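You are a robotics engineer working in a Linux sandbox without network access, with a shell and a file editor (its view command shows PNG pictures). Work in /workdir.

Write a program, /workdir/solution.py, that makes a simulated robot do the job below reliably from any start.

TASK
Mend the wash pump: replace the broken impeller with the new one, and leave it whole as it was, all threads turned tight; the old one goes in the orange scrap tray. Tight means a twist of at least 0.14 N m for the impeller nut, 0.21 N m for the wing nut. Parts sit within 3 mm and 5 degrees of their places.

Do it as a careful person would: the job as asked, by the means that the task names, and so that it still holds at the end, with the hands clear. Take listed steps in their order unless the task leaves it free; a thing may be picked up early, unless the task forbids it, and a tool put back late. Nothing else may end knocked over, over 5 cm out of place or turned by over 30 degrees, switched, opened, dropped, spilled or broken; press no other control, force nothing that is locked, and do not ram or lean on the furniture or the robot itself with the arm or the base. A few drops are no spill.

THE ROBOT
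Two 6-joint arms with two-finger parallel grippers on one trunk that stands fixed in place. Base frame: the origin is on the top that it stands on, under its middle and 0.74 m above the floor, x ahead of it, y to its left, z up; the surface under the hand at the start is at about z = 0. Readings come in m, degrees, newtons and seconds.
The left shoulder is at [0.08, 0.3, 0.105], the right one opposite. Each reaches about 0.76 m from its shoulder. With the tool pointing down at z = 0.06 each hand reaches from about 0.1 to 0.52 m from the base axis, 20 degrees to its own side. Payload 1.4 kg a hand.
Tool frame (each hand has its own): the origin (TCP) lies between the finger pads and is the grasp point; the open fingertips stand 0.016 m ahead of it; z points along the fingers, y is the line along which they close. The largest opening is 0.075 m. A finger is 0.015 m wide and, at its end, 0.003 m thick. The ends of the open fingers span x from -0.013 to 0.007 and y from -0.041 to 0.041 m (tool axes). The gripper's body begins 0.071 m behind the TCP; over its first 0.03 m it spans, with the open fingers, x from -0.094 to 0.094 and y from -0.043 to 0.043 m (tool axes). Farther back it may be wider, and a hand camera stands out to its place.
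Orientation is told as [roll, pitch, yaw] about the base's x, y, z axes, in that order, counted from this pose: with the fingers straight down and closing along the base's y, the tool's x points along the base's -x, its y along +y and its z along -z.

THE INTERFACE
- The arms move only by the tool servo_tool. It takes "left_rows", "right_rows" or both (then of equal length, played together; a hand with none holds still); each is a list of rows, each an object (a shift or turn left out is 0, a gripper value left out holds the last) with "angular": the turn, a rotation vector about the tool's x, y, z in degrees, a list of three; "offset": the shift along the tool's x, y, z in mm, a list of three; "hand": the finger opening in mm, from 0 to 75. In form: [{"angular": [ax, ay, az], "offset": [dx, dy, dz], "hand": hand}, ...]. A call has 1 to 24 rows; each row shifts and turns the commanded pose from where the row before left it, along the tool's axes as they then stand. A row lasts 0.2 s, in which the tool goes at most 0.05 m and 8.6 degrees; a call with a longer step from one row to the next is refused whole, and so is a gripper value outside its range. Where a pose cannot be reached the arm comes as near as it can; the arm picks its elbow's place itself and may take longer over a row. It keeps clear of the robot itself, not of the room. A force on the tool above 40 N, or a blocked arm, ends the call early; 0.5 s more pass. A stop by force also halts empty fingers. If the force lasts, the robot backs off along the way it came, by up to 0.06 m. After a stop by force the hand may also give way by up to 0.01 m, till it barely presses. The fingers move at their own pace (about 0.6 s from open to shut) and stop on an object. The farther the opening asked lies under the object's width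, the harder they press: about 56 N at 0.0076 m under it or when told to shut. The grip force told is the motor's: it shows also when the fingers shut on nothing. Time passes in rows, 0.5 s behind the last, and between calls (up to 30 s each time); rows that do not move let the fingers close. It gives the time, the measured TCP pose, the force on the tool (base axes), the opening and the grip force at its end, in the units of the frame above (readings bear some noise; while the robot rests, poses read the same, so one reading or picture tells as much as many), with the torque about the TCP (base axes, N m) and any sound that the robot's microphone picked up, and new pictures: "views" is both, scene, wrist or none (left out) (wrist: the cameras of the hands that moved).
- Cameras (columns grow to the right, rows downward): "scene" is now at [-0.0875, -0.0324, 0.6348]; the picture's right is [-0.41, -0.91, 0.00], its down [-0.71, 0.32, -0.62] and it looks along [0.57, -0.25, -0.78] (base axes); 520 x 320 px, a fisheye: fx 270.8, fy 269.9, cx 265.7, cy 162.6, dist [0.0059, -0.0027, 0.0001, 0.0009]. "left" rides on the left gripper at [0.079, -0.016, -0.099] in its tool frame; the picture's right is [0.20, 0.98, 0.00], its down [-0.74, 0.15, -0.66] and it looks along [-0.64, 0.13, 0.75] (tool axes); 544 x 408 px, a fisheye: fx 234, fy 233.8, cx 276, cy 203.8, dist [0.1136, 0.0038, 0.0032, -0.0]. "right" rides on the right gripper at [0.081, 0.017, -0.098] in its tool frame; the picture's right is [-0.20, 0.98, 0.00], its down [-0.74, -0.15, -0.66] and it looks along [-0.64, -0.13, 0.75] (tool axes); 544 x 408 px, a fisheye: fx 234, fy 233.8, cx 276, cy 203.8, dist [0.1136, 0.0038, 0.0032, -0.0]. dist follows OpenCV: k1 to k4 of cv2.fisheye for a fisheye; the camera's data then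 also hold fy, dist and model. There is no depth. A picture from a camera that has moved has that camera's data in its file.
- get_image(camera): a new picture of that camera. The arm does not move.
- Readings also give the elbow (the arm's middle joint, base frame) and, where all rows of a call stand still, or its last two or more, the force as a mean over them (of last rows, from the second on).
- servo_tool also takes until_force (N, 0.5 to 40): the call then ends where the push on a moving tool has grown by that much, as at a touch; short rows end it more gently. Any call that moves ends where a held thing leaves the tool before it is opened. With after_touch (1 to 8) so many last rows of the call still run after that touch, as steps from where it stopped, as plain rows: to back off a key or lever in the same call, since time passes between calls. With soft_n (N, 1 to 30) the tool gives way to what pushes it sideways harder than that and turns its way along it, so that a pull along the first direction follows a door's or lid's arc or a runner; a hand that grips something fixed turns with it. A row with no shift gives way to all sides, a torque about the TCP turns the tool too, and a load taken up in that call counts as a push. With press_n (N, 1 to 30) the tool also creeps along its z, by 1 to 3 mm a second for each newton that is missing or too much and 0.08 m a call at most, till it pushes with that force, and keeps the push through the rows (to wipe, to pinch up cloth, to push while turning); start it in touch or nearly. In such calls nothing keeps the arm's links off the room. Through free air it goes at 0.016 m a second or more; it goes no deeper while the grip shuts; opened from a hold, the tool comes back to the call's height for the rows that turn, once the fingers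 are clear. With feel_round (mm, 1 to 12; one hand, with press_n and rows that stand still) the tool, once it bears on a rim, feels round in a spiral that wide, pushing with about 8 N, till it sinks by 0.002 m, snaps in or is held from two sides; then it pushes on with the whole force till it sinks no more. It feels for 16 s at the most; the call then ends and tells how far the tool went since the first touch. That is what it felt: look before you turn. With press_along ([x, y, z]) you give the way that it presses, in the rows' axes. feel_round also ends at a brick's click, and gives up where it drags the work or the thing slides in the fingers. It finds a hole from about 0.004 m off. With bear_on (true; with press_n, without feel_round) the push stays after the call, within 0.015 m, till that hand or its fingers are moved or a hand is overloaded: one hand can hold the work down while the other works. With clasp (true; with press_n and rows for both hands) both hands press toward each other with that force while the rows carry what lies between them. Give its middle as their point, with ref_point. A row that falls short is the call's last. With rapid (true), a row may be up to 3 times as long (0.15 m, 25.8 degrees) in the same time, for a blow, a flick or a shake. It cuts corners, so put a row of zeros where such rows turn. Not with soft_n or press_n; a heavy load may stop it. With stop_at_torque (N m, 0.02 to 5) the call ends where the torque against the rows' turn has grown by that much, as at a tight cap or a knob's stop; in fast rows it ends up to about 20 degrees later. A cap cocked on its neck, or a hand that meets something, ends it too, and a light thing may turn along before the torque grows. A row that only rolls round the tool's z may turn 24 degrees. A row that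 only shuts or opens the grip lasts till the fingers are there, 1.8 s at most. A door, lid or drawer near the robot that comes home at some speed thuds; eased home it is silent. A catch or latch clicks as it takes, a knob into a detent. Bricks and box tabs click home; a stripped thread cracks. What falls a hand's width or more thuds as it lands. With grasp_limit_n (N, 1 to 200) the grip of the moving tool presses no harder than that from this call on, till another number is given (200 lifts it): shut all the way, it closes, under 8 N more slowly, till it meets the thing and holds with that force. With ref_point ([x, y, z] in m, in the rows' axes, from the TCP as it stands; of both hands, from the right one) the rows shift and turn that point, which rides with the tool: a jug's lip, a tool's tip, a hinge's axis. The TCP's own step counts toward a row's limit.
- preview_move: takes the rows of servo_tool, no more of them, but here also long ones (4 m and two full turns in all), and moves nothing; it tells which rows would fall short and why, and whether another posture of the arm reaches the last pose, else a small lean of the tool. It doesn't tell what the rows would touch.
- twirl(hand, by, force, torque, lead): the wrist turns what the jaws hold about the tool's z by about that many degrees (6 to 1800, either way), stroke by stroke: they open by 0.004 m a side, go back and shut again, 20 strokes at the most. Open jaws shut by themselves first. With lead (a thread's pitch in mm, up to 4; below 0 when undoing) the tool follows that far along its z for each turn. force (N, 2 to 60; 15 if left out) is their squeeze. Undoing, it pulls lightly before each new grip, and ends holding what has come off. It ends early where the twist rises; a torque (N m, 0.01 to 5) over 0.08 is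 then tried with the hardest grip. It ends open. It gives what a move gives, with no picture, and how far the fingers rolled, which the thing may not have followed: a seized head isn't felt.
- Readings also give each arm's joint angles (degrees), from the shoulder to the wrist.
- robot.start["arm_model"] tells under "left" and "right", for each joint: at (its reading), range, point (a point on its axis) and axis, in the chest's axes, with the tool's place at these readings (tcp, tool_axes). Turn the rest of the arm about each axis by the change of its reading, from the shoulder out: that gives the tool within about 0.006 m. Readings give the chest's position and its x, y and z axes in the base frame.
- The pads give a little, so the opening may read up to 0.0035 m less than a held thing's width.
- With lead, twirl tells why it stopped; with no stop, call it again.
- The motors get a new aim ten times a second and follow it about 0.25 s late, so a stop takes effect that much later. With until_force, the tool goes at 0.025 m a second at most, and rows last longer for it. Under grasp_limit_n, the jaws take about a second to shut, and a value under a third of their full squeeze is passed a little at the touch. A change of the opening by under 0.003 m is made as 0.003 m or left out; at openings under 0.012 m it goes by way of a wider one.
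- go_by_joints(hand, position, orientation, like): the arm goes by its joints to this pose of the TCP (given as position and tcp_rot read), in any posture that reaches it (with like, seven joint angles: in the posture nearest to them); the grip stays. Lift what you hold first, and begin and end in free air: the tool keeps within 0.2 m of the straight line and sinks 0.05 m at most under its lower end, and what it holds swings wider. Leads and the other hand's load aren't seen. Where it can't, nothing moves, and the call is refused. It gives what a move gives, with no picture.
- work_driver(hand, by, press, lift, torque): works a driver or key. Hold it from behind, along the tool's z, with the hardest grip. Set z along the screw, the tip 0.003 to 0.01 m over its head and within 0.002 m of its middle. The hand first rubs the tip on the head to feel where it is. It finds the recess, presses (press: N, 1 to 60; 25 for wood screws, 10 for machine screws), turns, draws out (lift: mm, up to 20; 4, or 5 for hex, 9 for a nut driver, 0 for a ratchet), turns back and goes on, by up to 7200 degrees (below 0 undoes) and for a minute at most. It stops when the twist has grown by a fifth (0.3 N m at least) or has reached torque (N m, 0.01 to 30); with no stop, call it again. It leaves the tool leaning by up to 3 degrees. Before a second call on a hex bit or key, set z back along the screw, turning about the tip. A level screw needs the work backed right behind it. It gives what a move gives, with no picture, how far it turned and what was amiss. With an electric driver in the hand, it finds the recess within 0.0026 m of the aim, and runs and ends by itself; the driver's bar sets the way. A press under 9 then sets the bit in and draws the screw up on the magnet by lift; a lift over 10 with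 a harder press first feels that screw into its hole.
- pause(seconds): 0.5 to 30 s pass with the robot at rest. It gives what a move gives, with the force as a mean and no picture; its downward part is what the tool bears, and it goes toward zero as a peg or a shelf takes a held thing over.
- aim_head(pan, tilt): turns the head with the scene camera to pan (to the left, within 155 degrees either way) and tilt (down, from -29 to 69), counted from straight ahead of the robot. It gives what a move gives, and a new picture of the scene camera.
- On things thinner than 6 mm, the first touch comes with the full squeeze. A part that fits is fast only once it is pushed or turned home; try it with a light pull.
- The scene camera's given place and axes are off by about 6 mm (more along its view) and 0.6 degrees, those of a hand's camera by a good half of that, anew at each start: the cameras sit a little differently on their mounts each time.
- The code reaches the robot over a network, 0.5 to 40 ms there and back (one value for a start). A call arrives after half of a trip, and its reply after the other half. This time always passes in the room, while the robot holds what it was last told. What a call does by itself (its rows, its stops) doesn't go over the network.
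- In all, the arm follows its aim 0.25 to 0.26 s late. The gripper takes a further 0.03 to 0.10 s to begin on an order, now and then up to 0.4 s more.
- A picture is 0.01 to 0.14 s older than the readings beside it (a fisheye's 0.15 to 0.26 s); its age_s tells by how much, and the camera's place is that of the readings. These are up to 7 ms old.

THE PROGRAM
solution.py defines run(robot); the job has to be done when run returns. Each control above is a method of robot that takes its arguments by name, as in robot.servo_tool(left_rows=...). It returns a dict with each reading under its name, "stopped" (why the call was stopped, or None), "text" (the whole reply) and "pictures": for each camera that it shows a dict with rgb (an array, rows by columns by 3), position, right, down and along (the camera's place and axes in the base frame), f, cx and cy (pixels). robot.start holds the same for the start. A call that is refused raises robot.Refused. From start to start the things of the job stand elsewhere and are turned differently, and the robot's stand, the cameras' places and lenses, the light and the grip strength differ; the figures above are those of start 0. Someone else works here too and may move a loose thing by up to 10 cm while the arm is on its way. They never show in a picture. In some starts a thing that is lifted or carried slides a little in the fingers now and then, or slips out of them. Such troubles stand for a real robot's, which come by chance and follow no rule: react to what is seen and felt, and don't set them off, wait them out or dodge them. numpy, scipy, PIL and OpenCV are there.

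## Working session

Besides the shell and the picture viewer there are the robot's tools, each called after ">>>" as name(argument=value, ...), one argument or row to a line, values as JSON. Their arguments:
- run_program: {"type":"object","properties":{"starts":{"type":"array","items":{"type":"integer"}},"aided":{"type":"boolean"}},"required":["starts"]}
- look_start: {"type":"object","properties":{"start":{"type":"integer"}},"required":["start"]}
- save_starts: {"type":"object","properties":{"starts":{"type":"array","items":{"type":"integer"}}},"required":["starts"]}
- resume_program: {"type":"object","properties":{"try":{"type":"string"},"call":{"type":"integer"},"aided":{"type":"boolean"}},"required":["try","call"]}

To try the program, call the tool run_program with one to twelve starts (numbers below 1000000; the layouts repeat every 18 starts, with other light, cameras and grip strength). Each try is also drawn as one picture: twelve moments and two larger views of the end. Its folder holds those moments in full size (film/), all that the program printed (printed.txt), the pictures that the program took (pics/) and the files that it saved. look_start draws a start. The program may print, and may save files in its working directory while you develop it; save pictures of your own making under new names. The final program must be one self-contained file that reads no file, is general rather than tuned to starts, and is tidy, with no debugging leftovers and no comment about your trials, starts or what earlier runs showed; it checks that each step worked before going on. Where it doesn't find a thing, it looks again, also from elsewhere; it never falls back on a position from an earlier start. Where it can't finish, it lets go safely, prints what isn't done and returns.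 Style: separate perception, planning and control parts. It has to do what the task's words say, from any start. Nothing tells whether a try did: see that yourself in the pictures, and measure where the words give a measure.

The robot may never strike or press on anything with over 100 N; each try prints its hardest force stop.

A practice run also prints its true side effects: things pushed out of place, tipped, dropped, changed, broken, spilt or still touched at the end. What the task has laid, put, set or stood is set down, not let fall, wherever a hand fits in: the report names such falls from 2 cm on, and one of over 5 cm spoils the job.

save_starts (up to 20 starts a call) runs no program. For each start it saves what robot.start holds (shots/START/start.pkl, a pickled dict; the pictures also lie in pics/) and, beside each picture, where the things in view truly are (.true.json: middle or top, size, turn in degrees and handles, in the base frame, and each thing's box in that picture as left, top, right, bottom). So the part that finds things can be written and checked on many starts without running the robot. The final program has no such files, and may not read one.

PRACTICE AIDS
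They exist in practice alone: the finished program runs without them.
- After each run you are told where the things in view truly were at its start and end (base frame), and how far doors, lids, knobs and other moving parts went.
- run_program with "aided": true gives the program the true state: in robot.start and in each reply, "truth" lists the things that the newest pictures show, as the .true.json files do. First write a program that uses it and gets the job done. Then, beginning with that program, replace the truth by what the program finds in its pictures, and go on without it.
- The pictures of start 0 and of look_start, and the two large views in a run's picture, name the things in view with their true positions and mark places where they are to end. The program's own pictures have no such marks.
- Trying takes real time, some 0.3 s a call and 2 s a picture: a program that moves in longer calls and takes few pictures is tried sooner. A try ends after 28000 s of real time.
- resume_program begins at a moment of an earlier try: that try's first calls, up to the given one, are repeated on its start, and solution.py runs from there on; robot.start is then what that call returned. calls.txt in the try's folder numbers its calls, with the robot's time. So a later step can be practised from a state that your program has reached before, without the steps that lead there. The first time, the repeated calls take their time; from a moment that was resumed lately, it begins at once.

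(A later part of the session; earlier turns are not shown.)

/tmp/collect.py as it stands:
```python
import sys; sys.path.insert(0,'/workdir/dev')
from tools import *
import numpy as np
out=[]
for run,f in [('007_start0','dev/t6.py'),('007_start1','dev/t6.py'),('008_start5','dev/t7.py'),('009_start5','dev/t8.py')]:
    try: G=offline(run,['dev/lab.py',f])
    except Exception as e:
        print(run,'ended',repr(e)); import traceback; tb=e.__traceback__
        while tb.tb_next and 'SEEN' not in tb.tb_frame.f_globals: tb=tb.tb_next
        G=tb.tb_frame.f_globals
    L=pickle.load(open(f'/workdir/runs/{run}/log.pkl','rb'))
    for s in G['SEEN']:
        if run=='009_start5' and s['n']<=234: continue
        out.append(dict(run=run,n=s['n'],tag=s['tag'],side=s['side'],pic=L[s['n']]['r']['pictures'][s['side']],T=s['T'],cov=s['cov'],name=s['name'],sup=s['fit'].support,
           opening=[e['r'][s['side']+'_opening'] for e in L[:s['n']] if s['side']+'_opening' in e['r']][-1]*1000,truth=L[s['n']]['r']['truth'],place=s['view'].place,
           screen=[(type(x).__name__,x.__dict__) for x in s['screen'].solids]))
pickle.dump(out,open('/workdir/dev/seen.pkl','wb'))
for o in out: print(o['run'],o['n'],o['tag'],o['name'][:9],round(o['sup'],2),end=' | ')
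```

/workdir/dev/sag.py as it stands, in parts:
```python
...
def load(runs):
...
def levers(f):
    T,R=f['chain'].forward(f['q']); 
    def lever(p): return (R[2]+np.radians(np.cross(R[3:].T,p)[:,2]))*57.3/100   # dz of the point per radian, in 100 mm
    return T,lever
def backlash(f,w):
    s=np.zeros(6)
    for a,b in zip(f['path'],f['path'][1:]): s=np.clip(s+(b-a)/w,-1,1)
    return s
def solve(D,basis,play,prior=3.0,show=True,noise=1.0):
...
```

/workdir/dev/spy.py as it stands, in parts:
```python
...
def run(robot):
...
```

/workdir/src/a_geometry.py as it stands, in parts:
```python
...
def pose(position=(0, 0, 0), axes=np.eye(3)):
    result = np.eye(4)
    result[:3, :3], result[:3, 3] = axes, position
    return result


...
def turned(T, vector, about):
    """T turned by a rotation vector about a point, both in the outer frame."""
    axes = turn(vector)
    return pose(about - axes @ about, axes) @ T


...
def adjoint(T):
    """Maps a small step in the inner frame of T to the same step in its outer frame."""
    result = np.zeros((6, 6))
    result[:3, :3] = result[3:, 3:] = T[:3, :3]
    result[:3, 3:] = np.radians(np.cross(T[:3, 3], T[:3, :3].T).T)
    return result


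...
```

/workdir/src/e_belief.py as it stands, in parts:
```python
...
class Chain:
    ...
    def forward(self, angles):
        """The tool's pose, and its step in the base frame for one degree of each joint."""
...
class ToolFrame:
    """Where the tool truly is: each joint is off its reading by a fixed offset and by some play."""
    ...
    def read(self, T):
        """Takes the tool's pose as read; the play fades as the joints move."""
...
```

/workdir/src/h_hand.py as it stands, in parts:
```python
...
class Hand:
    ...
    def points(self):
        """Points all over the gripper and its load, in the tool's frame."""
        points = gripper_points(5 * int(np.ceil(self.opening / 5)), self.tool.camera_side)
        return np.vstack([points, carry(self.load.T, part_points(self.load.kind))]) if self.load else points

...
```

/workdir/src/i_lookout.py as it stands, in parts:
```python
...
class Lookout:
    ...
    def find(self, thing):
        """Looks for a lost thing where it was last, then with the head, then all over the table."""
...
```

```bash
cd /workdir; cat src/k_mechanic.py src/l_job.py dev/spy.py dev/tr.sh
```

```text
# ======================================================================================
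# Control: taking parts, setting them down and fitting them
# ======================================================================================

def pitch_of(hold):
    """How far a hold is pitched about the line of closing."""
    return np.degrees(np.arcsin(hold[2, 0])) * -1


class Mechanic:
    def __init__(self, world, arms, lookout):
        self.world, self.arms, self.lookout, self.planner = world, arms, lookout, arms.planner

    def reach_for(self, part, destination):
        """Brings a hand over a part and makes sure of the part's place; gives the hand and its hold."""
        world = self.world
        seated = part.parent is world.pump
        for _ in range(4):
            plan = self.planner.grasp(part, destination) or self.planner.grasp(part, self.planner.on_board)
            if plan is None:
                raise Trouble(f'neither hand can take the {part.kind.name} and bring it on')
            hand, hold, planned = self.arms.hand_of(plan[0]), plan[1], part.place
            if seated and part.kind.tight:
                spanner = Spanner(world, hand, part, pitch_of(hold))
                hold = inverse(planned) @ spanner.pose_at(spanner.first_twist)
            self.arms.travel(hand, raised(planned @ hold, part.kind.height - part.kind.tips + 20), part.kind.gape)
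            self.lookout.spot(hand, world.pump if seated else part)
            self.square_up(part, planned)
            distance, angle = gap(planned, part.place)
            if distance < 8 and angle < 8:
                return hand, hold
        raise Trouble(f'the {part.kind.name} does not stay in its place')

    @staticmethod
    def square_up(part, planned):
        """Of the turns in which a part looks the same, keeps the one nearest to the planned one."""
        turned_by = yaw_of(inverse(planned) @ part.place)
        part.displace(upright(0, 0, 0, (wrap(turned_by, part.kind.period) if part.kind.period else 0) - turned_by))

    def close_in(self, hand, part, hold):
        """Lowers the open fingers round a part."""
        mark = self.world.pump if part.parent is self.world.pump else part
        if not hand.move(raised(part.place @ hold, 3), 8, until_force=15):
            raise Trouble(f'the fingers have met something beside the {part.kind.name}')
        self.world.see(hand.look(), mark)
        hand.move(part.place @ hold, 3, trim=True)
        hand.settle()

    def pick(self, part, destination):
        """Takes a part off the pump or the table; gives the hand that holds it."""
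        world, kind = self.world, part.kind
        hand, hold = self.reach_for(part, destination)
        self.close_in(hand, part, hold)
        seated = part.parent is world.pump
        if seated and kind.tight:
            part.landmark = False
            Spanner(world, hand, part, pitch_of(hold)).undo()
            lift = 0
        else:
            hand.grip(kind.width - 4.5)
            lift = kind.entry + 4 if seated else 10
        if not hand.holds(kind):
            part.lost = True
            raise Trouble(f'the fingers have missed the {kind.name}')
        start = hand.aimed
        part.take(hand.tool)
        hand.load = part
        if seated:
            world.pump.loosen((0.3, 0.3, 0, 0, 0, 0.2))
        for _ in range(4):
            if not lift or hand.move(raised(start, lift), 4, until_force=15):
                break
        else:
            raise Trouble(f'the {kind.name} is stuck')
        self.arms.rise(hand, 15)
        world.see(hand.look(), part)
        return hand

    def let_go(self, hand, opening):
        hand.load = None
        hand.grip(opening)

    def lower_until_borne(self, hand, at):
        """Lowers a part in steps until something bears it; gives the height at which that happened."""
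        hand.move(at(5), 10)
        free = hand.force[2]
        for height in (1, -2, -4.5, -7, -9.5, -12):
            if not hand.move(at(height), 2, until_force=8) or hand.force[2] - free > 4 and height < 0:
                break
        return (inverse(at(0)) @ hand.place)[:3, 3] @ at(0)[2, :3]

    def set_down(self, hand, part, place, opening):
        def at(height):
            return raised(place @ inverse(part.T), height)

        if self.lower_until_borne(hand, at) > 5:
            raise Trouble(f'something is in the way of the {part.kind.name}')
        self.let_go(hand, opening)
        part.stand()
        self.arms.rise(hand, part.kind.height - part.kind.tips + 22)
        self.lookout.spot(hand, part)

    def park(self, hand, part, place):
        world = self.world
        self.arms.travel(hand, raised(place @ inverse(part.T), 35))
        view = hand.look()
        world.see(view, part)
        world.map_board(view, np.hypot(*(world.cells - place[:3, 3])[:, :2].T) < part.kind.radius + 25)
        if not self.planner.has_room(part, place, self.planner.obstacles(part), 5):
            raise Trouble(f'the place for the {part.kind.name} is not free')
        self.set_down(hand, part, place, part.kind.gape)

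    def scrap(self, hand, part, place):
        world = self.world
        for _ in range(4):
            self.arms.travel(hand, raised(place @ inverse(part.T), 50))
            world.see(self.lookout.spot(hand, world.tray), part)
            planned, place = place, self.planner.in_tray(hand.tool, part, inverse(part.T))
            if place is None:
                raise Trouble('the tray is out of reach')
            if flat_distance(planned[:3, 3], place[:3, 3]) < 8:
                self.set_down(hand, part, shifted(planned, place[:3, 3] - planned[:3, 3]), part.kind.width + 12)
                if flat_distance(part.position, world.tray.position) > 45:
                    raise Trouble(f'the {part.kind.name} is not in the tray')
                return
        raise Trouble('the tray does not stay in its place')

    def slide_on(self, hand, part, place):
        """Lowers a part over its guides as far as it should go."""
        world, kind = self.world, part.kind
        on_pump, rest = inverse(world.pump.place) @ place, THREAD if kind.tight else 0.0

        def at(height):
            return world.pump.place @ raised(on_pump, height) @ inverse(part.T)

        def take_aim():
            view = hand.look()
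            return all([world.see(view, world.pump), world.see(view, part)])

        self.arms.travel(hand, at(max(kind.entry, STUD_TOP - on_pump[2, 3]) + 12))
        view = self.lookout.spot(hand, world.pump)
        world.see(view, part)
        self.arms.go(hand, at(kind.entry + 8))
        for attempt in range(4):
            take_aim()
            for height in (5, 3.5, 2.2, 1.5, 1.0):
                hand.move(at(kind.entry + height), 2, trim=True)
                if height < 3 and np.hypot(*world.off_seat(part)[:2, 3]) < 0.45:
                    break
            free = hand.force[2]
            if hand.move(at(kind.entry - 3), 1.5, trim=True, until_force=9):
                hand.move(at(rest - 1.5), 1.5 if kind.tight else 3, until_force=12)
            hand.tool.strain()
            world.pump.loosen((0.3, 0.3, 0, 0, 0, 0.2))
            take_aim()
            hand.tool.strain()
            if world.off_seat(part)[2, 3] < rest + 2:
                return
            hand.move(at(kind.entry + 7), 4)
        raise Trouble(f'the {kind.name} does not go on')

    def fit(self, hand, part, place):
        world, kind = self.world, part.kind
        self.slide_on(hand, part, place)
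        pitch, off = pitch_of(inverse(part.T)), world.off_seat(part)
        hand.load = None
        if kind.tight:
            part.put(world.pump, part.seat @ upright(0, 0, THREAD, yaw_of(off)), (0.1, 0.1, 0.1, 0.1, 0.1, 3))
            part.unwound = THREAD
            Spanner(world, hand, part, pitch).do_up()
        else:
            part.put(world.pump, part.seat @ upright(*off[:2, 3], 0, yaw_of(off)), (0.7, 0.7, 0.7, 0.7, 0.7, 0.7))
        hand.grip(kind.gape)
        self.arms.rise(hand, kind.height - kind.tips + 20)
        view = self.lookout.spot(hand, world.pump)
        if not kind.tight:
            if not world.see(view, part):
                part.lost = True
                raise Trouble(f'the {kind.name} has not stayed on the pump')
            off = world.off_seat(part)
            if np.linalg.norm(off[:3, 3]) > 2.5 or tilt_of(off) > 3.5:
                raise Trouble(f'the {kind.name} does not sit right')
            part.landmark = kind is HOUSING

    def back_off(self):
        """After a trouble: lets go of what is not carried, and gets clear of the work."""
        for hand in self.arms.hands:
            if not hand.retired:
                try:
                    if hand.load is None and hand.opening < 70:
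                        hand.grip(min(75, max(hand.opening + 16, 42)))
                    self.arms.rise(hand, min(50, max(0, self.arms.WAITING_HEIGHT - hand.place[2, 3])))
                except Trouble as trouble:
                    print(f'Also, {trouble}.')


# ======================================================================================
# The job
# ======================================================================================

class Job:
    ATTEMPTS = 6

    def __init__(self, robot):
        self.robot, self.world = robot, World()
        self.arms = Arms(robot, self.world)
        self.lookout = Lookout(robot, self.world, self.arms)
        self.mechanic = Mechanic(self.world, self.arms, self.lookout)
        self.done = 0

    def steps(self):
        world = self.world
        steps = [('find the pump', self.lookout.survey), ('learn how the hands are off', self.lookout.calibrate)]
        steps += [(f'take off the {part.kind.name}', partial(self.take_off, part))
                  for part in world.nuts + [world.housing, world.ring, world.cap]]
        steps += [('put the old impeller in the tray', self.scrap)]
        steps += [(f'fit the {part.kind.name}', partial(self.fit, part))
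                  for part in [world.new, world.cap, world.ring, world.housing] + world.nuts[::-1]]
        return steps + [('take the hands away', self.withdraw)]

    def bring(self, part, destination, deliver):
        """Takes a part from wherever it is and delivers it; a hold that will not do is changed on the board."""
        planner = self.arms.planner
        for thing in (self.world.pump, part):
            if thing.lost:
                self.lookout.find(thing)
        for _ in range(3):
            hand = self.arms.hand_of(part.parent) if part.held else self.mechanic.pick(part, destination)
            place = destination(hand.tool, part, inverse(part.T))
            if place is not None:
                return deliver(hand, part, place)
            place = planner.on_board(hand.tool, part, inverse(part.T))
            if place is None:
                break
            self.mechanic.park(hand, part, place)
        raise Trouble(f'the {part.kind.name} cannot be brought to its place')

    def take_off(self, part):
        self.bring(part, self.arms.planner.on_board, self.mechanic.park)

    def scrap(self):
        if self.world.tray.lost:
            self.lookout.find(self.world.tray)
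        self.bring(self.world.old, self.arms.planner.in_tray, self.mechanic.scrap)

    def fit(self, part):
        self.bring(part, self.arms.planner.on_pump, self.mechanic.fit)

    def withdraw(self):
        for hand in self.arms.hands:
            self.arms.retire(hand)

    def attempt(self, name, action):
        """Tries a step until it works; tells whether it did."""
        for _ in range(self.ATTEMPTS):
            try:
                action()
                return True
            except (Trouble, self.robot.Refused) as trouble:
                print(f'Trying to {name}: {trouble}.')
                self.mechanic.back_off()
        return False

    def give_up(self):
        """Sets down what a hand still holds and takes the hands away."""
        for hand in self.arms.hands:
            if hand.load:
                self.attempt(f'set down the {hand.load.kind.name}', partial(self.take_off, hand.load))
        self.attempt('take the hands away', self.withdraw)

    def run(self):
        steps = self.steps()
        while self.done < len(steps) and self.attempt(*steps[self.done]):
            self.done += 1
        if self.done == len(steps):
            print('The pump is mended.')
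        else:
            self.give_up()
            print('Not done: ' + '; '.join(name for name, _ in steps[self.done:]) + '.')


def run(robot):
    Job(robot).run()


# ---------------------------------------------------------------- dev wrapper
import io, os, pickle, time, traceback
cv2.setNumThreads(1)
np.set_printoptions(precision=2, suppress=True, linewidth=220)
RESUME = None      # (try, call)
STOP_AFTER = 99    # step
TRACE = None
SPY = None
JOB = None
NAMES = {'motor': 'wash pump motor', 'scrap tray': 'orange scrap tray', 'housing': 'pump housing',
         'old impeller': 'broken impeller'}


def say(*a):
    if TRACE:
        TRACE.write(' '.join(str(x) for x in a) + '\n'); TRACE.flush()


def _shared():
    return {k: v for k, v in globals().items() if isinstance(v, (type, Kind)) and getattr(v, '__module__', '') == Kind.__module__}


def freeze(job):
    by_id = {id(v): k for k, v in _shared().items()}
    by_id[id(job.robot)] = '#robot'; by_id[id(job.world.cells)] = '#cells'
    class P(pickle.Pickler):
        def persistent_id(s, o): return by_id.get(id(o))
    f = io.BytesIO(); P(f, 4).dump(job)
    return f.getvalue()


def thaw(data, robot):
    class U(pickle.Unpickler):
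        def persistent_load(s, k):
            return robot if k == '#robot' else World().cells if k == '#cells' else globals()[k]
    return U(io.BytesIO(data)).load()


class Spy:
    def __init__(s, robot, n=0):
        s.robot, s.start, s.Refused, s.n, s.truth, s.t = robot, robot.start, robot.Refused, n, [], 0
        s.log = open('log.pkl', 'wb'); s.snaps = open('snaps.pkl', 'wb')
        s.note('start', {}, s.start)

    def note(s, name, kw, r):
        if r.get('truth'): s.truth = r['truth']
        s.t = r.get('t', s.t)
        slim = {k: v for k, v in r.items() if k not in ('pictures', 'text')}
        slim['pictures'] = {c: {k: v for k, v in p.items() if k != 'rgb'} for c, p in r.get('pictures', {}).items()}
        pickle.dump(dict(n=s.n, name=name, kw=kw, r=slim), s.log); s.log.flush()
        for l in r.get('text', '').split('\n'):
            if l and not l.startswith(('t:', 'left_', 'right_', 'chest', 'head pan', 'left joints', 'right joints', 'taken', 'stops so far')):
                say('   !', s.n, l[:160])

    def __getattr__(s, name):
        def g(**kw):
            try:
                r = getattr(s.robot, name)(**kw)
            except s.Refused as e:
                say('   ! refused', name, e); raise
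            s.n += 1; s.note(name, kw, r)
            return r
        return g

    def snap(s, tag):
        pickle.dump((s.n, tag, freeze(JOB)), s.snaps); s.snaps.flush()

    def true(s, thing):
        name = NAMES.get(thing.kind.name, thing.kind.name)
        ts = [t for t in s.truth if t['name'] == name]
        if not ts: return ''
        t = min(ts, key=lambda t: flat_distance(np.array(t['centre']) * 1000, thing.position))
        p = np.r_[np.array(t['centre'][:2]), t['foot_top_z'][0]] * 1000
        motor = [m for m in s.truth if m['name'] == 'wash pump motor']
        text = f"| true {p} yaw {t['yaw']} tilt {t.get('tilt')}"
        if motor and thing.seat is not None and flat_distance(thing.position, JOB.world.pump.position) < 90:
            m = motor[0]; M = upright(*np.array(m['centre'][:2]) * 1000, m['foot_top_z'][0] * 1000, m['yaw'] + 90)
            text += f" offseat {carry(inverse(M @ thing.seat), p)}"
        return text


def wrap_method(cls, name):
    def deco(fn):
        old = getattr(cls, name)
        setattr(cls, name, lambda self, *a, **k: fn(old, self, *a, **k))
    return deco


@wrap_method(Hand, 'play')
def _play(old, h, rows, **options):
    try:
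        return old(h, rows, **options)
    finally:
        T, R, e = h.place, h.reading[:3, :3], h.miss
        cmd = [round(r['hand'], 1) for r in rows if 'hand' in r]
        say(f"#{SPY.n} [{SPY.t:.0f}] {h.side[0]} {len(rows)}r {cmd or ''}{options or ''} p{T[:3, 3].round(1)} yaw {tool_yaw(T):.1f} lean {tilt_of(T @ pose((0, 0, 0), TOOL_DOWN)):.1f}"
            f" lag{(R @ e[:3]).round(1)}{(R @ e[3:]).round(1)} F{h.force.round(1)} T{h.torque} o {h.opening:.1f} g {h.squeeze:.0f} q4 {h.tool.angles[3]:.0f}")


@wrap_method(Hand, 'look')
def _look(old, h):
    v = old(h); SPY.snap('look ' + h.side); return v


@wrap_method(Head, 'look')
def _hlook(old, h, pan):
    v = old(h, pan); SPY.snap('look scene'); return v


FITS = []


@wrap_method(Fitter, 'best')
def _best(old, f, *a):
    fit = old(f, *a); FITS.append((f, fit)); del FITS[:-4]; return fit


@wrap_method(World, 'see')
def _see(old, w, view, thing):
    del FITS[:]
    t0 = time.process_time(); ok = old(w, view, thing)
    text = ' / '.join(f"{fit.support:.2f} n{fit.count} d{step_of(inverse(f.guess) @ fit.T).round(1)}" for f, fit in FITS)
    if FITS: text += f" col {w.colour_share(view, thing.kind, FITS[0][1].T, FITS[0][0].screen):.2f} sd{np.sqrt(np.diag(FITS[0][0].covariance)).round(1)}"
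    say(f"   see@{SPY.n} {thing.kind.name} {'ok' if ok else 'NO'} {text} {time.process_time() - t0:.1f}s")
    off = f" offseat {w.off_seat(thing)[:3, 3]}" if thing.seat is not None and flat_distance(thing.position, w.pump.position) < 90 else ''
    held = f" inhand {carry(thing.T, thing.kind.tips * UP).round(1)}" if thing.held else ''
    say(f"        at {thing.position.round(1)} yaw {yaw_of(thing.place):.1f} tilt {tilt_of(thing.place):.1f}{off}{held}", SPY.true(thing))
    return ok


@wrap_method(World, 'see_fingers')
def _fingers(old, w, view, tool, opening):
    ok = old(w, view, tool, opening); f, fit = FITS[-1]
    say(f"   fingers@{SPY.n} {'ok' if ok else 'NO'} {fit.support:.2f} n{fit.count} d{step_of(inverse(f.guess) @ fit.T).round(1)}")
    return ok


@wrap_method(World, 'search')
def _search(old, w, view, thing, *a):
    t0 = time.process_time(); ok = old(w, view, thing, *a)
    say(f"   search@{SPY.n} {thing.kind.name} {'ok' if ok else 'NO'} {a} at {thing.position.round(1)} yaw {yaw_of(thing.place):.1f} tilt {tilt_of(thing.place):.1f} {time.process_time() - t0:.1f}s", SPY.true(thing) if ok else '')
    return ok


@wrap_method(Planner, 'grasp')
def _grasp(old, p, part, destination):
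    t0 = time.process_time(); plan = old(p, part, destination)
    say(f"   plan {part.kind.name} -> {destination.__name__}:", plan and f"{'right' if plan[0].camera_side > 0 else 'left'} yaw {tool_yaw(part.place @ plan[1]):.0f} pitch {pitch_of(plan[1]):.0f}", f"{time.process_time() - t0:.1f}s")
    return plan


@wrap_method(Spanner, 'turn_to')
def _turn(old, s, *a, **k):
    done = old(s, *a, **k)
    say(f"        twist {s.twist:.1f} unwound {s.nut.unwound:.3f}", '' if done else 'STOPPED', SPY.true(s.nut))
    return done


@wrap_method(Mechanic, 'back_off')
def _back(old, m):
    say('!!!!!! TROUBLE', traceback.format_exc().strip().split('\n')[-1]); return old(m)


@wrap_method(Job, 'attempt')
def _attempt(old, job, name, action):
    if job.done > STOP_AFTER: raise SystemExit
    say(f'====== step {job.done} {name} at call {SPY.n} t {SPY.t:.0f} cpu {time.process_time():.0f}'); SPY.snap('step')
    return old(job, name, action)


def load_snap(run, call, tag=None):
    f, found = open(f'/workdir/runs/{run}/snaps.pkl', 'rb'), None
    while True:
        try: n, t, data = pickle.load(f)
        except EOFError: return found
        if n == call and (tag is None or t.startswith(tag)): found = data
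        if n > call: return found


def run(robot):
    global TRACE, SPY, JOB
    TRACE = open('trace.txt', 'w'); SPY = Spy(robot, RESUME[1] if RESUME else 0)
    JOB = thaw(load_snap(*RESUME, 'step'), SPY) if RESUME else Job(SPY)
    try:
        JOB.run()
    except SystemExit:
        print('stopped on purpose')
    except Exception:
        say(traceback.format_exc()); print(traceback.format_exc())
    say(f'====== end t {SPY.t:.0f} calls {SPY.n} cpu {time.process_time():.0f}')
    print(f't {SPY.t:.0f} calls {SPY.n} cpu {time.process_time():.0f}')
#!/bin/bash
# tr.sh run from_step to_step [width]
awk "/====== step $2 /{p=1} /====== step $3 /{p=0} p" /workdir/runs/$1/trace.txt | sed 's/  */ /g; s/\[ /[/g; s/ \]/]/g; s/\. / /g; s/\.\]/]/g; s/-0 /0 /g' | cut -c1-${4:-230}
```

```bash
cd /workdir; cat dev/sag.py dev/collect.py; cat dev/calrep.py; ls dev runs
```

```text
import os; os.environ['OMP_NUM_THREADS']='1'
import sys; sys.path.insert(0,'/workdir/dev'); from tools import *
exec(load_src()); np.set_printoptions(precision=2,suppress=True,linewidth=200)
def load(runs):
    D=[]
    for r in runs:
        d=pickle.load(open(f'/workdir/dev/fits_{r}.pkl','rb')); st=d['start']
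        chest=pose(np.array(st['chest position'])*1000,squared(np.array(st['chest axes'],float).T))
        ch={s:Chain(st['arm_model'][s],chest) for s in ('left','right')}
        for f in d['fits']:
            if f['truth'] is None or f['squeeze']>5 and f['load'] is None or abs(f['force'][2])>4: continue
            t=f['truth']; f['pump']=upright(t['centre'][0]*1000,t['centre'][1]*1000,8,t['yaw']+90); f['run']=r; f['chain']=ch[f['side']]
            # joint path of the last call, backwards from its end
            T=f['reading']; q=f['q']; path=[q]
            for row in f['rows'][::-1]:
                if 'offset' in row:
                    T=T@inverse(nudge(np.r_[row['offset'],row['angular']])); q=f['chain'].solve(T,q); path.append(q)
            f['path']=np.array(path[::-1]); D.append(f)
    return D
def levers(f):
    T,R=f['chain'].forward(f['q']); 
    def lever(p): return (R[2]+np.radians(np.cross(R[3:].T,p)[:,2]))*57.3/100   # dz of the point per radian, in 100 mm
    return T,lever
def backlash(f,w):
    s=np.zeros(6)
    for a,b in zip(f['path'],f['path'][1:]): s=np.clip(s+(b-a)/w,-1,1)
    return s
def solve(D,basis,play,prior=3.0,show=True,noise=1.0):
    keys=sorted({(f['run'],f['side']) for f in D}); nb=basis(D[0]).shape[1]
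    N=len(keys)*12+nb; x=np.zeros(N); M0={k:[f for f in D if (f['run'],f['side'])==k][4]['mount'] for k in keys}
    pk=sorted({(f['run'],tuple(f['pump'][:2,3].round(0)),round(yaw_of(f['pump']))) for f in D}); N+=6*len(pk); x=np.zeros(N)
    P=np.r_[np.tile(np.r_[[3]*6,.5,.5,.5,.3,.3,.3],len(keys)),[prior]*nb,np.tile([.4,.4,.2,.05,.05,.3],len(pk))]
    for f in D: f['B']=basis(f)
    for it in range(4):
        H=np.diag(1/P**2); g=-x/P**2; chi=(x/P)@(x/P); ld=0; res=[]
        for f in D:
            i=keys.index((f['run'],f['side']))*12; b=len(keys)*12; j=b+nb+6*pk.index((f['run'],tuple(f['pump'][:2,3].round(0)),round(yaw_of(f['pump']))))
            T,R=f['chain'].forward(f['q']+x[i:i+6]+f['B']@x[b:b+nb]); C=T@M0[keys[i//12]]@nudge(x[i+6:i+12]); Pm=f['pump']@nudge(x[j:j+6])
            r=step_of(inverse(inverse(C)@Pm)@f['T']); A=adjoint(inverse(Pm)); Jq=-A@R
            J=np.zeros((6,N)); J[:,i:i+6]=Jq; J[:,i+6:i+12]=-A@adjoint(C); J[:,b:b+nb]=Jq@f['B']; J[:,j:j+6]=np.eye(6)
            S=np.linalg.inv(f['info']+1e-4*np.eye(6))+Belief.SHAPE_NOISE*noise**2+Jq@np.diag(np.array(play)**2)@Jq.T; W=np.linalg.inv(S)
            m=r@W@r; w=1/(1+m/40)
            H+=w*J.T@W@J; g+=w*J.T@W@r; chi+=40*np.log(1+m/40); ld+=np.linalg.slogdet(S)[1]
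            tip=inverse(Pm)@T@np.array([0,0,10,1.]); res.append(np.r_[r[:3]+np.radians(np.cross(r[3:],tip[:3])),r[3:]]); f['res']=res[-1]; f['dq']=np.linalg.solve(Jq,r)
        x+=np.linalg.solve(H,g)
    nll=(chi+ld+np.linalg.slogdet(H)[1]+2*np.log(P).sum())/2; sd=np.sqrt(np.diag(np.linalg.inv(H)))
    if show: print(f'nll {nll:.1f} chi/n {chi/len(D)/6:.2f} rms at tip',np.sqrt((np.array(res)**2).mean(0)),'\n   coef',x[b:b+nb],'\n   sd  ',sd[b:b+nb])
    return nll,x,keys
if __name__=='__main__':
    D=load([f'011_start{n}' for n in (5,1,0,6)]); print(len(D)); PL=ToolFrame.PLAY
    print('none'); solve(D,lambda f:np.zeros((6,1)),PL)
    def grav(f):
        T,lever=levers(f); l0=lever(T[:3,2]*-100); lx=lever(T[:3,2]*-100+T[:3,0]*100)-l0; ly=lever(T[:3,2]*-100+T[:3,1]*100)-l0
        return np.hstack([np.diag(l0)[:,1:5],np.diag(lx)[:,1:5],np.diag(ly*(1 if f['side']=='right' else -1))[:,1:5]])
    print('gravity'); solve(D,grav,PL)
    for w in (0.5,2,6):
        print('backlash',w); solve(D,lambda f:np.diag(backlash(f,w)),PL)
    print('scale'); solve(D,lambda f:np.diag((f['q']-[0,15,85,80,90,0])/57.3),PL)
    print('roll'); solve(D,lambda f:np.hstack([np.eye(6)*np.cos(np.radians(f['q'][5])),np.eye(6)*np.sin(np.radians(f['q'][5]))]),PL)
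"""free fits of the pump at every look of some tries -> dev/fits_RUN.pkl"""
import os; os.environ['OMP_NUM_THREADS']='1'
import sys,re; sys.path.insert(0,'/workdir/dev'); from tools import *
G=env(); globals().update(G)
for run in sys.argv[1:]:
    L=read_log(run); out=[]; tr=open(f'/workdir/runs/{run}/trace.txt').read()
    ns=sorted({int(n) for n in re.findall(r'see@(\d+) motor ok',tr)})
    f=open(f'/workdir/runs/{run}/snaps.pkl','rb'); S={}
    while True:
        try: n,t,d=pickle.load(f)
        except EOFError: break
        if t.startswith('look'): S[n]=d
    G['load_snap']=lambda r,n,t:S[n]
    last={}
    for n in ns:
        job,h,v=at_look(G,run,n,L); w=job.world
        T,C=w.belief.expect(w.pump,v.camera); shape,screen=w.looks(w.pump),w.screen(v,w.pump)
        F=Fitter(v,shape,screen,T,C+spread((4,4,4,2,2,4))); best=F.best()
        for y in (-4,-2,2,4):
            g=F.refine(best.T@upright(0,0,0,y)); best=max(best,g,key=lambda x:x.support)
        best=F.refine(best.T,(1.5,1.5))
        prev=[L[k] for k in sorted(L) if k<n and L[k]['name']=='servo_tool' and h.side+'_rows' in L[k]['kw']]
        e=prev[-1]; m=[t for t in L[n]['r'].get('truth',[]) if t['name']=='wash pump motor']
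        out.append(dict(n=n,side=h.side,q=h.tool.angles.copy(),T=best.T,info=best.information,sup=best.support,rows=e['kw'][h.side+'_rows'],force=h.force,load=h.load and h.load.kind.name,squeeze=h.squeeze,
                        truth=m[0] if m else None,reading=h.reading,mount=h.camera.T.copy(),given=h.mount))
        last[h.side]=h.camera.T.copy()
    pickle.dump(dict(fits=out,start=L[0]['r']),open(f'/workdir/dev/fits_{run}.pkl','wb')); print(run,len(out),np.round([o['sup'] for o in out],2))
"""replays the perception of a try's first steps with the present sources: calrep.py run [last step]"""
import os; os.environ['OMP_NUM_THREADS']='1'
import sys; sys.path.insert(0,'/workdir/dev'); from tools import *
def replay(G,run,upto,quiet=False):
    L=read_log(run)
    class R:
        class Refused(Exception): pass
        n=0; start=L[0]['r']
        def servo_tool(s,**kw):
            side=[k for k in kw if k.endswith('_rows')][0]
            e=L.get(s.n+1)
            if e is None: raise SystemExit
            if e['name']=='servo_tool' and side in e['kw']: s.n+=1; s.last=dict(e['r'],text=''); return s.last
            return dict(s.last,stopped=None)
        def pic(s,name):
            while L[s.n+1]['name']!=name:
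                s.n+=1
                if s.n+1 not in L: raise SystemExit
            s.n+=1; cam,p=picture(run,s.n,L); G['SPY'].n=s.n-1
            return dict(L[s.n]['r'],pictures={cam:p},text='')
        def get_image(s,camera): return s.pic('get_image')
        def aim_head(s,**k): return s.pic('aim_head')
    d='/tmp/rep_'+run; os.makedirs(d,exist_ok=True); os.chdir(d)
    G['STOP_AFTER']=upto; G['Spy'].snap=lambda *a:None
    G['run'](R()); return open(d+'/trace.txt').read()
if __name__=='__main__':
    t=replay(env(),sys.argv[1],int(sys.argv[2]))
dev:
cal.py
cal2.py
calrep.py
collect.py
fake.py
fakeall.sh
fits_011_start0.pkl
fits_011_start1.pkl
fits_011_start5.pkl
fits_011_start6.pkl
layouts.pkl
old
sag.py
seen.pkl
spy.py
test_find.py
tools.py
tr.sh

runs:
002_start0
003_start0
003_start1
003_start5
004_start1
005_start1
006_start1
007_start0
007_start1
007_start5
008_start5
009_start5
010_start1
010_start12
010_start14
010_start15
010_start3
010_start6
011_start0
011_start1
011_start5
011_start6
```

```bash
cd /workdir; cat > /tmp/sag2.py <<'E'
import sys; sys.path.insert(0,'/workdir/dev'); from sag import *
D=load([f'011_start{n}' for n in (5,1,0,6)]); PL=ToolFrame.PLAY
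keys=sorted({(f['run'],f['side']) for f in D})
def per(b):
    def g(f):
        B=b(f); n=B.shape[1]; out=np.zeros((6,n*len(keys))); i=keys.index((f['run'],f['side'])); out[:,i*n:(i+1)*n]=B; return out
    return g
def mk(back,xl,js=slice(1,5),fw=0):
    def b(f):
        T,lever=levers(f); p=T[:3,3]+T[:3,2]*-back+T[:3,0]*fw; l0=lever(p); lx=lever(p+T[:3,0]*100)-l0
        return np.hstack([np.diag(l0)[:,js]]+([np.diag(lx)[:,js]*xl] if xl else []))
    return b
def mk_old(back,xl,js=slice(1,5)):
    def b(f):
        T,lever=levers(f); p=T[:3,2]*-back; l0=lever(p); lx=lever(p+T[:3,0]*100)-l0
        return np.hstack([np.diag(l0)[:,js]]+([np.diag(lx)[:,js]*xl] if xl else []))
    return b
print('none',solve(D,lambda f:np.zeros((6,1)),PL*.7,show=False)[0])
for name,b in (('true100',mk(100,0)),('true100x',mk(100,1)),('old',mk_old(100,0)),('oldx',mk_old(100,1))):
    for pr in (0.3,0.6,1.2):
        print(name,pr,round(solve(D,per(b),PL*.7,prior=pr,show=False)[0],1))
E
time python3 /tmp/sag2.py
```

```text
none -38.14753006877677
true100 0.3 -71.0
true100 0.6 -64.0
true100 1.2 -48.6
true100x 0.3 -66.5
true100x 0.6 -51.1
true100x 1.2 -26.4
old 0.3 -152.2
old 0.6 -161.1
old 1.2 -152.5
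oldx 0.3 -141.0
oldx 0.6 -136.6
oldx 1.2 -110.7
real	0m4.056s
user	0m3.916s
sys	0m0.102s
```

```bash
cd /workdir; cat > /tmp/sag3.py <<'E'
import sys; sys.path.insert(0,'/workdir/dev'); from sag import *
D=load([f'011_start{n}' for n in (5,1,0,6)]); PL=ToolFrame.PLAY; print(len(D))
Q=np.array([f['q'] for f in D]); 
for s in ('left','right'):
    q=np.array([f['q'] for f in D if f['side']==s]); print(s,len(q),q.mean(0),q.std(0))
keys=sorted({(f['run'],f['side']) for f in D})
def per(b):
    def g(f):
        B=b(f); n=B.shape[1]; out=np.zeros((6,n*len(keys))); i=keys.index((f['run'],f['side'])); out[:,i*n:(i+1)*n]=B; return out
    return g
def cat(*bs): return lambda f:np.hstack([b(f) for b in bs])
def sc(b,k): return lambda f:b(f)*k
def grav(f):
    T,lever=levers(f); return np.diag(lever(T[:3,3]-100*T[:3,2]))[:,1:5]
def old(f):
    T,lever=levers(f); return np.diag(lever(-100*T[:3,2]))[:,1:5]
scale=lambda f:np.diag((f['q']-[0,15,85,80,90,0])/57.3)
def harm(n): return lambda f:np.hstack([np.diag(np.cos(np.radians(n*f['q']))),np.diag(np.sin(np.radians(n*f['q'])))])
def link(j,part):
    def b(f):
        T,R=f['chain'].forward(f['q']); c=f['chain']; A=np.eye(4)
        for k in range(j): A=A@turned(np.eye(4),c.axes[k]*(f['q']-c.rest)[k],c.points[k])
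        A=A@pose(c.points[min(j,5)]); return np.linalg.solve(R,adjoint(A))[:,part]
    return b
P,Rr=slice(0,3),slice(3,6)
tests=[('grav',grav,(.3,)),('old',old,(.6,)),('scale',scale,(.3,1,3)),('h1',harm(1),(.3,1,2)),('h2',harm(2),(.15,.4,1)),('h3',harm(3),(.15,.4))]
tests+=[(f'linkpos{j}',link(j,P),(1,3,6)) for j in range(7)]+[(f'linkrot{j}',link(j,Rr),(.3,1)) for j in range(7)]
for name,b,prs in tests:
    print(name,[(pr,round(solve(D,per(b),PL*.7,prior=pr,show=False)[0])) for pr in prs],'shared',round(solve(D,b,PL*.7,prior=prs[-1],show=False)[0]))
E
time python3 /tmp/sag3.py
```

```text
124
left 54 [ 55.98  17.9   75.75  82.34  90.6  -18.37] [ 6.32  9.49 14.43  3.43  1.31 50.66]
right 70 [49.26 13.89 81.14 81.62 89.39 28.71] [ 9.53 11.25 15.25  3.82  2.67 56.85]
grav [(0.3, -71)] shared -36
old [(0.6, -161)] shared -38
scale [(0.3, -101), (1, -113), (3, -88)] shared -35
h1 [(0.3, -100), (1, -105), (2, -84)] shared -35
h2 [(0.15, -101), (0.4, -108), (1, -84)] shared -36
h3 [(0.15, -114), (0.4, -108)] shared -44
linkpos0 [(1, -161), (3, -240), (6, -249)] shared -72
linkpos1 [(1, -120), (3, -187), (6, -195)] shared -40
linkpos2 [(1, -60), (3, -84), (6, -86)] shared -36
linkpos3 [(1, -115), (3, -156), (6, -159)] shared -36
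linkpos4 [(1, -118), (3, -170), (6, -174)] shared -37
linkpos5 [(1, -120), (3, -173), (6, -177)] shared -36
linkpos6 [(1, -52), (3, -51), (6, -43)] shared -40
linkrot0 [(0.3, -69), (1, -96)] shared -61
linkrot1 [(0.3, -47), (1, -53)] shared -36
linkrot2 [(0.3, -43), (1, -37)] shared -38
linkrot3 [(0.3, -39), (1, -39)] shared -35
linkrot4 [(0.3, -63), (1, -125)] shared -39
linkrot5 [(0.3, -78), (1, -135)] shared -39
linkrot6 [(0.3, -42), (1, -35)] shared -34
real	0m15.600s
user	0m15.478s
sys	0m0.033s
```

```bash
cd /workdir; sed -i '/^tests=/,$d' /tmp/sag3.py; cp /tmp/sag3.py /tmp/sagb.py; cat >> /tmp/sag3.py <<'E'
base=sc(link(0,P),6)
tests=[('grav',grav,(.15,.3)),('scale',scale,(.3,1)),('h1',harm(1),(.15,.4)),('h2',harm(2),(.1,.3)),('h3',harm(3),(.05,.15))]
tests+=[(f'linkpos{j}',link(j,P),(1,3)) for j in range(1,7)]+[(f'linkrot{j}',link(j,Rr),(.3,1)) for j in range(7)]
tests+=[(f'back{w}',lambda f,w=w:np.diag(backlash(f,w)),(.03,.1)) for w in (.5,3)]
for k in (.7,.5,.35,.2,.1): print('play',k,round(solve(D,per(base),PL*k,prior=1,show=False)[0]))
for name,b,prs in tests:
    print(name,[(pr,round(solve(D,per(cat(base,sc(b,pr))),PL*.35,prior=1,show=False)[0])) for pr in prs],'shared',round(solve(D,cat(per(base),sc(b,prs[-1])),PL*.35,prior=1,show=False)[0]))
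nll,x,keys=solve(D,per(base),PL*.35,prior=1)
for i,k in enumerate(keys): print(k,x[12*i:12*i+12],x[96+3*i:99+3*i]*6)
E
time python3 /tmp/sag3.py
```

```text
124
left 54 [ 55.98  17.9   75.75  82.34  90.6  -18.37] [ 6.32  9.49 14.43  3.43  1.31 50.66]
right 70 [49.26 13.89 81.14 81.62 89.39 28.71] [ 9.53 11.25 15.25  3.82  2.67 56.85]
play 0.7 -249
play 0.5 -294
play 0.35 -303
play 0.2 -248
play 0.1 -145
grav [(0.15, -304), (0.3, -299)] shared -308
scale [(0.3, -301), (1, -284)] shared -321
h1 [(0.15, -306), (0.4, -298)] shared -321
h2 [(0.1, -306), (0.3, -293)] shared -322
h3 [(0.05, -309), (0.15, -305)] shared -321
linkpos1 [(1, -303), (3, -300)] shared -301
linkpos2 [(1, -303), (3, -297)] shared -301
linkpos3 [(1, -304), (3, -299)] shared -301
linkpos4 [(1, -303), (3, -298)] shared -304
linkpos5 [(1, -305), (3, -305)] shared -314
linkpos6 [(1, -315), (3, -311)] shared -319
linkrot0 [(0.3, -363), (1, -368)] shared -369
linkrot1 [(0.3, -310), (1, -310)] shared -301
linkrot2 [(0.3, -306), (1, -296)] shared -302
linkrot3 [(0.3, -304), (1, -298)] shared -300
linkrot4 [(0.3, -303), (1, -300)] shared -301
linkrot5 [(0.3, -303), (1, -299)] shared -302
linkrot6 [(0.3, -305), (1, -297)] shared -301
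back0.5 [(0.03, -318), (0.1, -306)] shared -323
back3 [(0.03, -313), (0.1, -306)] shared -320
nll -303.4 chi/n 1.04 rms at tip [0.54 0.45 0.41 0.12 0.13 0.19] 
   coef [-0.57  0.29  0.11  0.96  0.72 -0.6  -2.42  0.05 -0.41 -1.94 -0.19  0.07 -1.37  0.46 -0.06 -0.13  0.03 -0.24  1.31  0.2  -0.34  1.11  0.31 -0.16] 
   sd   [0.57 0.36 0.39 0.19 0.18 0.25 0.31 0.28 0.26 0.26 0.21 0.22 0.23 0.22 0.23 0.38 0.3  0.29 0.33 0.24 0.25 0.27 0.2  0.24]
('011_start0', 'left') [ 0.88  0.29  0.38 -2.   -0.37  0.48 -0.21 -0.22 -0.18 -0.28  0.28  0.49] [-3.41  1.74  0.66]
('011_start0', 'right') [ 0.15  0.17 -0.23  2.01  1.45 -2.06  0.25 -0.35 -0.35  0.01 -0.33 -0.61] [ 5.77  4.33 -3.58]
('011_start1', 'left') [ 0.1  -0.48  0.15 -3.38 -1.08 -1.18 -0.75 -0.06 -0.31 -0.2   0.01  0.82] [-14.52   0.31  -2.44]
('011_start1', 'right') [-0.35  0.41 -0.21 -2.15 -0.53  0.87  0.42 -0.63 -1.22  0.05 -0.17 -0.68] [-11.65  -1.14   0.44]
('011_start5', 'left') [-0.45  0.09 -0.16 -1.78 -1.3   4.69 -0.31 -1.38 -1.61 -0.33  0.24  0.64] [-8.22  2.76 -0.35]
('011_start5', 'right') [-0.05  0.92 -0.49  1.12  0.93 -0.78  0.52 -0.47 -0.44 -0.13 -0.11 -0.73] [-0.8   0.16 -1.42]
('011_start6', 'left') [-0.96 -0.14  0.86  1.72 -2.73  1.63 -0.24 -0.41 -0.42 -0.09  0.3   0.53] [ 7.85  1.2  -2.07]
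('011_start6', 'right') [ 0.01 -0.08  0.88  1.15  0.28  0.44  0.28 -0.28 -0.53 -0.03 -0.34 -0.64] [ 6.66  1.85 -0.98]
real	0m16.198s
user	0m16.066s
sys	0m0.065s
```

```bash
cd /workdir; cp /tmp/sagb.py /tmp/sag4.py; cat >> /tmp/sag4.py <<'E'
base=sc(link(0,P),6)
nll,x,keys=solve(D,cat(per(base),link(0,Rr)),PL*.35,prior=1)
for i,k in enumerate(keys):
    f=[f for f in D if (f['run'],f['side'])==k][0]; c=f['chain']
    d=c.forward(c.rest+x[12*i:12*i+6])[0][:3,3]-c.tool[:3,3]
    print(k,x[12*i:12*i+12],x[96+3*i:99+3*i]*6,'at rest',d+x[96+3*i:99+3*i]*6)
nll,x,keys=solve(D,per(cat(base,link(0,Rr))),PL*.35,prior=1,show=False)
for i,k in enumerate(keys):
    f=[f for f in D if (f['run'],f['side'])==k][0]; c=f['chain']
    d=c.forward(c.rest+x[12*i:12*i+6])[0][:3,3]-c.tool[:3,3]
    print(k,x[12*i:12*i+12],x[96+6*i:99+6*i]*6,x[99+6*i:102+6*i],'at rest',d+x[96+6*i:99+6*i]*6)
print(c.tool[:3,3],c.rest)
E
time python3 /tmp/sag4.py
```

```text
124
left 54 [ 55.98  17.9   75.75  82.34  90.6  -18.37] [ 6.32  9.49 14.43  3.43  1.31 50.66]
right 70 [49.26 13.89 81.14 81.62 89.39 28.71] [ 9.53 11.25 15.25  3.82  2.67 56.85]
nll -369.2 chi/n 0.85 rms at tip [0.49 0.42 0.28 0.12 0.12 0.19] 
   coef [-0.02  0.5  -0.06  1.34  0.52 -0.62 -2.27  0.42 -0.39 -1.68 -0.4   0.04 -1.16  0.68 -0.19  0.25  0.28 -0.49  1.57  0.56 -0.43  1.44  0.04 -0.19 -0.15 -0.82 -0.01] 
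   sd   [0.57 0.36 0.38 0.19 0.19 0.25 0.31 0.29 0.25 0.26 0.21 0.22 0.23 0.23 0.23 0.38 0.3  0.29 0.33 0.25 0.25 0.27 0.2  0.24 0.09 0.08 0.73]
('011_start0', 'left') [ 1.04  0.54  0.63 -2.13 -0.82  0.85 -0.08 -0.2  -0.14 -0.3   0.35  0.4 ] [-0.14  2.99 -0.37] at rest [ 6.5  -6.31 -7.22]
('011_start0', 'right') [ 0.3   0.58 -0.1   1.99  1.02 -2.13  0.16 -0.46 -0.44 -0.06 -0.33 -0.54] [ 8.06  3.13 -3.74] at rest [ 0.41  0.24 -4.86]
('011_start1', 'left') [ 0.09  0.41 -0.16 -3.44 -1.57 -1.21 -0.68 -0.17 -0.39 -0.23  0.05  0.8 ] [-13.65   2.5   -2.35] at rest [ 1.61 -1.72 -6.27]
('011_start1', 'right') [-0.42  0.86 -0.26 -2.15 -1.12  0.77  0.32 -0.7  -1.32  0.02 -0.2  -0.62] [-10.1   -2.39   0.23] at rest [ 0.29 -1.02 -5.13]
('011_start5', 'left') [-0.49  0.85 -0.45 -1.65 -1.77  4.69 -0.28 -1.44 -1.63 -0.37  0.26  0.63] [-6.96  4.09 -1.13] at rest [ 2.23 -1.71 -5.24]
('011_start5', 'right') [-0.35  0.66 -0.    1.2   0.19 -1.01  0.56 -0.48 -0.46 -0.19 -0.09 -0.76] [ 1.51  1.68 -2.94] at rest [-3.2 -1.7 -5.6]
('011_start6', 'left') [-0.97  0.67  0.45  1.8  -3.3   1.71 -0.21 -0.49 -0.5  -0.13  0.35  0.55] [ 9.4   3.37 -2.6 ] at rest [ 0.53 -1.86 -5.92]
('011_start6', 'right') [ 0.02  0.4   0.76  1.17 -0.31  0.38  0.17 -0.39 -0.65 -0.07 -0.37 -0.57] [ 8.63  0.25 -1.16] at rest [ 1.05  1.55 -5.09]
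('011_start0', 'left') [ 0.93 -0.63  0.59 -2.19 -0.88  0.9  -0.09 -0.1  -0.05 -0.24  0.37  0.41] [-0.61  4.17 -0.13] [ 0.91 -0.35 -0.1 ] at rest [ 5.92 -4.68 -0.28]
('011_start0', 'right') [ 0.29  0.67 -0.07  1.99  0.9  -2.15  0.13 -0.48 -0.46 -0.08 -0.34 -0.52] [ 8.71  2.76 -3.77] [-0.22 -1.04  0.03] at rest [ 0.97  0.18 -5.5 ]
('011_start1', 'left') [ 0.09 -0.67 -0.37 -3.51 -1.71 -1.17 -0.69 -0.02 -0.28 -0.12  0.08  0.81] [-14.35   4.57  -1.29] [ 1.01 -0.18 -0.01] at rest [ 1.43 -0.13  1.85]
('011_start1', 'right') [-0.35  0.78 -0.25 -2.15 -1.03  0.78  0.34 -0.69 -1.3   0.02 -0.2  -0.63] [-10.21  -2.33   0.18] [-0.12 -0.7  -0.04] at rest [ 0.12 -0.79 -4.79]
('011_start5', 'left') [-0.38 -0.83 -0.37 -1.75 -1.54  4.72 -0.3  -1.27 -1.5  -0.27  0.25  0.63] [-8.28  4.7  -0.18] [0.98 0.42 0.04] at rest [ 0.25 -1.12  4.92]
('011_start5', 'right') [-0.3   0.25 -0.08  1.17  0.25 -0.97  0.58 -0.42 -0.41 -0.15 -0.1  -0.78] [ 1.02  1.06 -2.45] [-0.53 -0.48 -0.03] at rest [-3.46 -2.2  -2.6 ]
('011_start6', 'left') [-0.86 -0.32  0.42  1.75 -3.27  1.7  -0.21 -0.35 -0.38 -0.02  0.34  0.53] [ 8.84  4.28 -1.96] [ 0.74 -0.28  0.1 ] at rest [-0.03 -1.53  0.15]
('011_start6', 'right') [ 0.02  0.46  0.79  1.17 -0.17  0.39  0.19 -0.39 -0.64 -0.07 -0.36 -0.58] [ 8.3   0.72 -1.26] [ 0.03 -0.74  0.  ] at rest [ 0.63  1.58 -5.61]
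[ 398.9 -297.3  131.2] [ 0.26 24.81 72.82 82.04 89.75  0.54]
real	0m1.581s
user	0m1.550s
sys	0m0.028s
```

```bash
cd /workdir; cat > dev/innov.sh <<'E'
#!/bin/bash
# innov.sh run... : replays and prints how far the pump was from where it was expected
for r in "$@"; do python3 dev/calrep.py $r ${STEP:-5} >/dev/null 2>&1 & if (( $(jobs -r | wc -l) >= 2 )); then wait -n; fi; done; wait
python3 - "$@" <<'P'
import sys,re,numpy as np
np.set_printoptions(precision=2,suppress=True)
for r in sys.argv[1:]:
    t=open(f'/tmp/rep_{r}/trace.txt').read(); t=t[t.find('====== step 2'):]
    d=np.array([np.array(m.split(),float) for m in re.findall(r'motor ok \S+ n\d+ d\[([^\]]*)\]',t)])
    tip=d[:,:3]+np.radians(np.cross(d[:,3:],[0,0,100]))
    print(r,len(d),'rms',np.sqrt((tip**2).mean(0)),np.sqrt((d[:,3:]**2).mean(0)),'max',np.abs(tip).max(0),'trouble',t.count('TROUBLE'),'NO',t.count(' NO '))
P
E
chmod +x dev/innov.sh; time dev/innov.sh 011_start{5,1,0,6}
```

```text
011_start5 18 rms [1.26 0.45 0.56] [0.16 0.17 0.11] max [2.78 0.97 1.5 ] trouble 0 NO 0
011_start1 19 rms [0.81 1.31 0.71] [0.25 0.18 0.12] max [2.2 2.7 1.4] trouble 0 NO 0
011_start0 20 rms [0.59 0.51 0.84] [0.13 0.2  0.12] max [1.23 0.93 2.3 ] trouble 0 NO 0
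011_start6 19 rms [0.71 0.87 0.59] [0.21 0.25 0.11] max [1.43 1.53 1.2 ] trouble 0 NO 1
real	1m6.696s
user	2m8.525s
sys	0m1.624s
```

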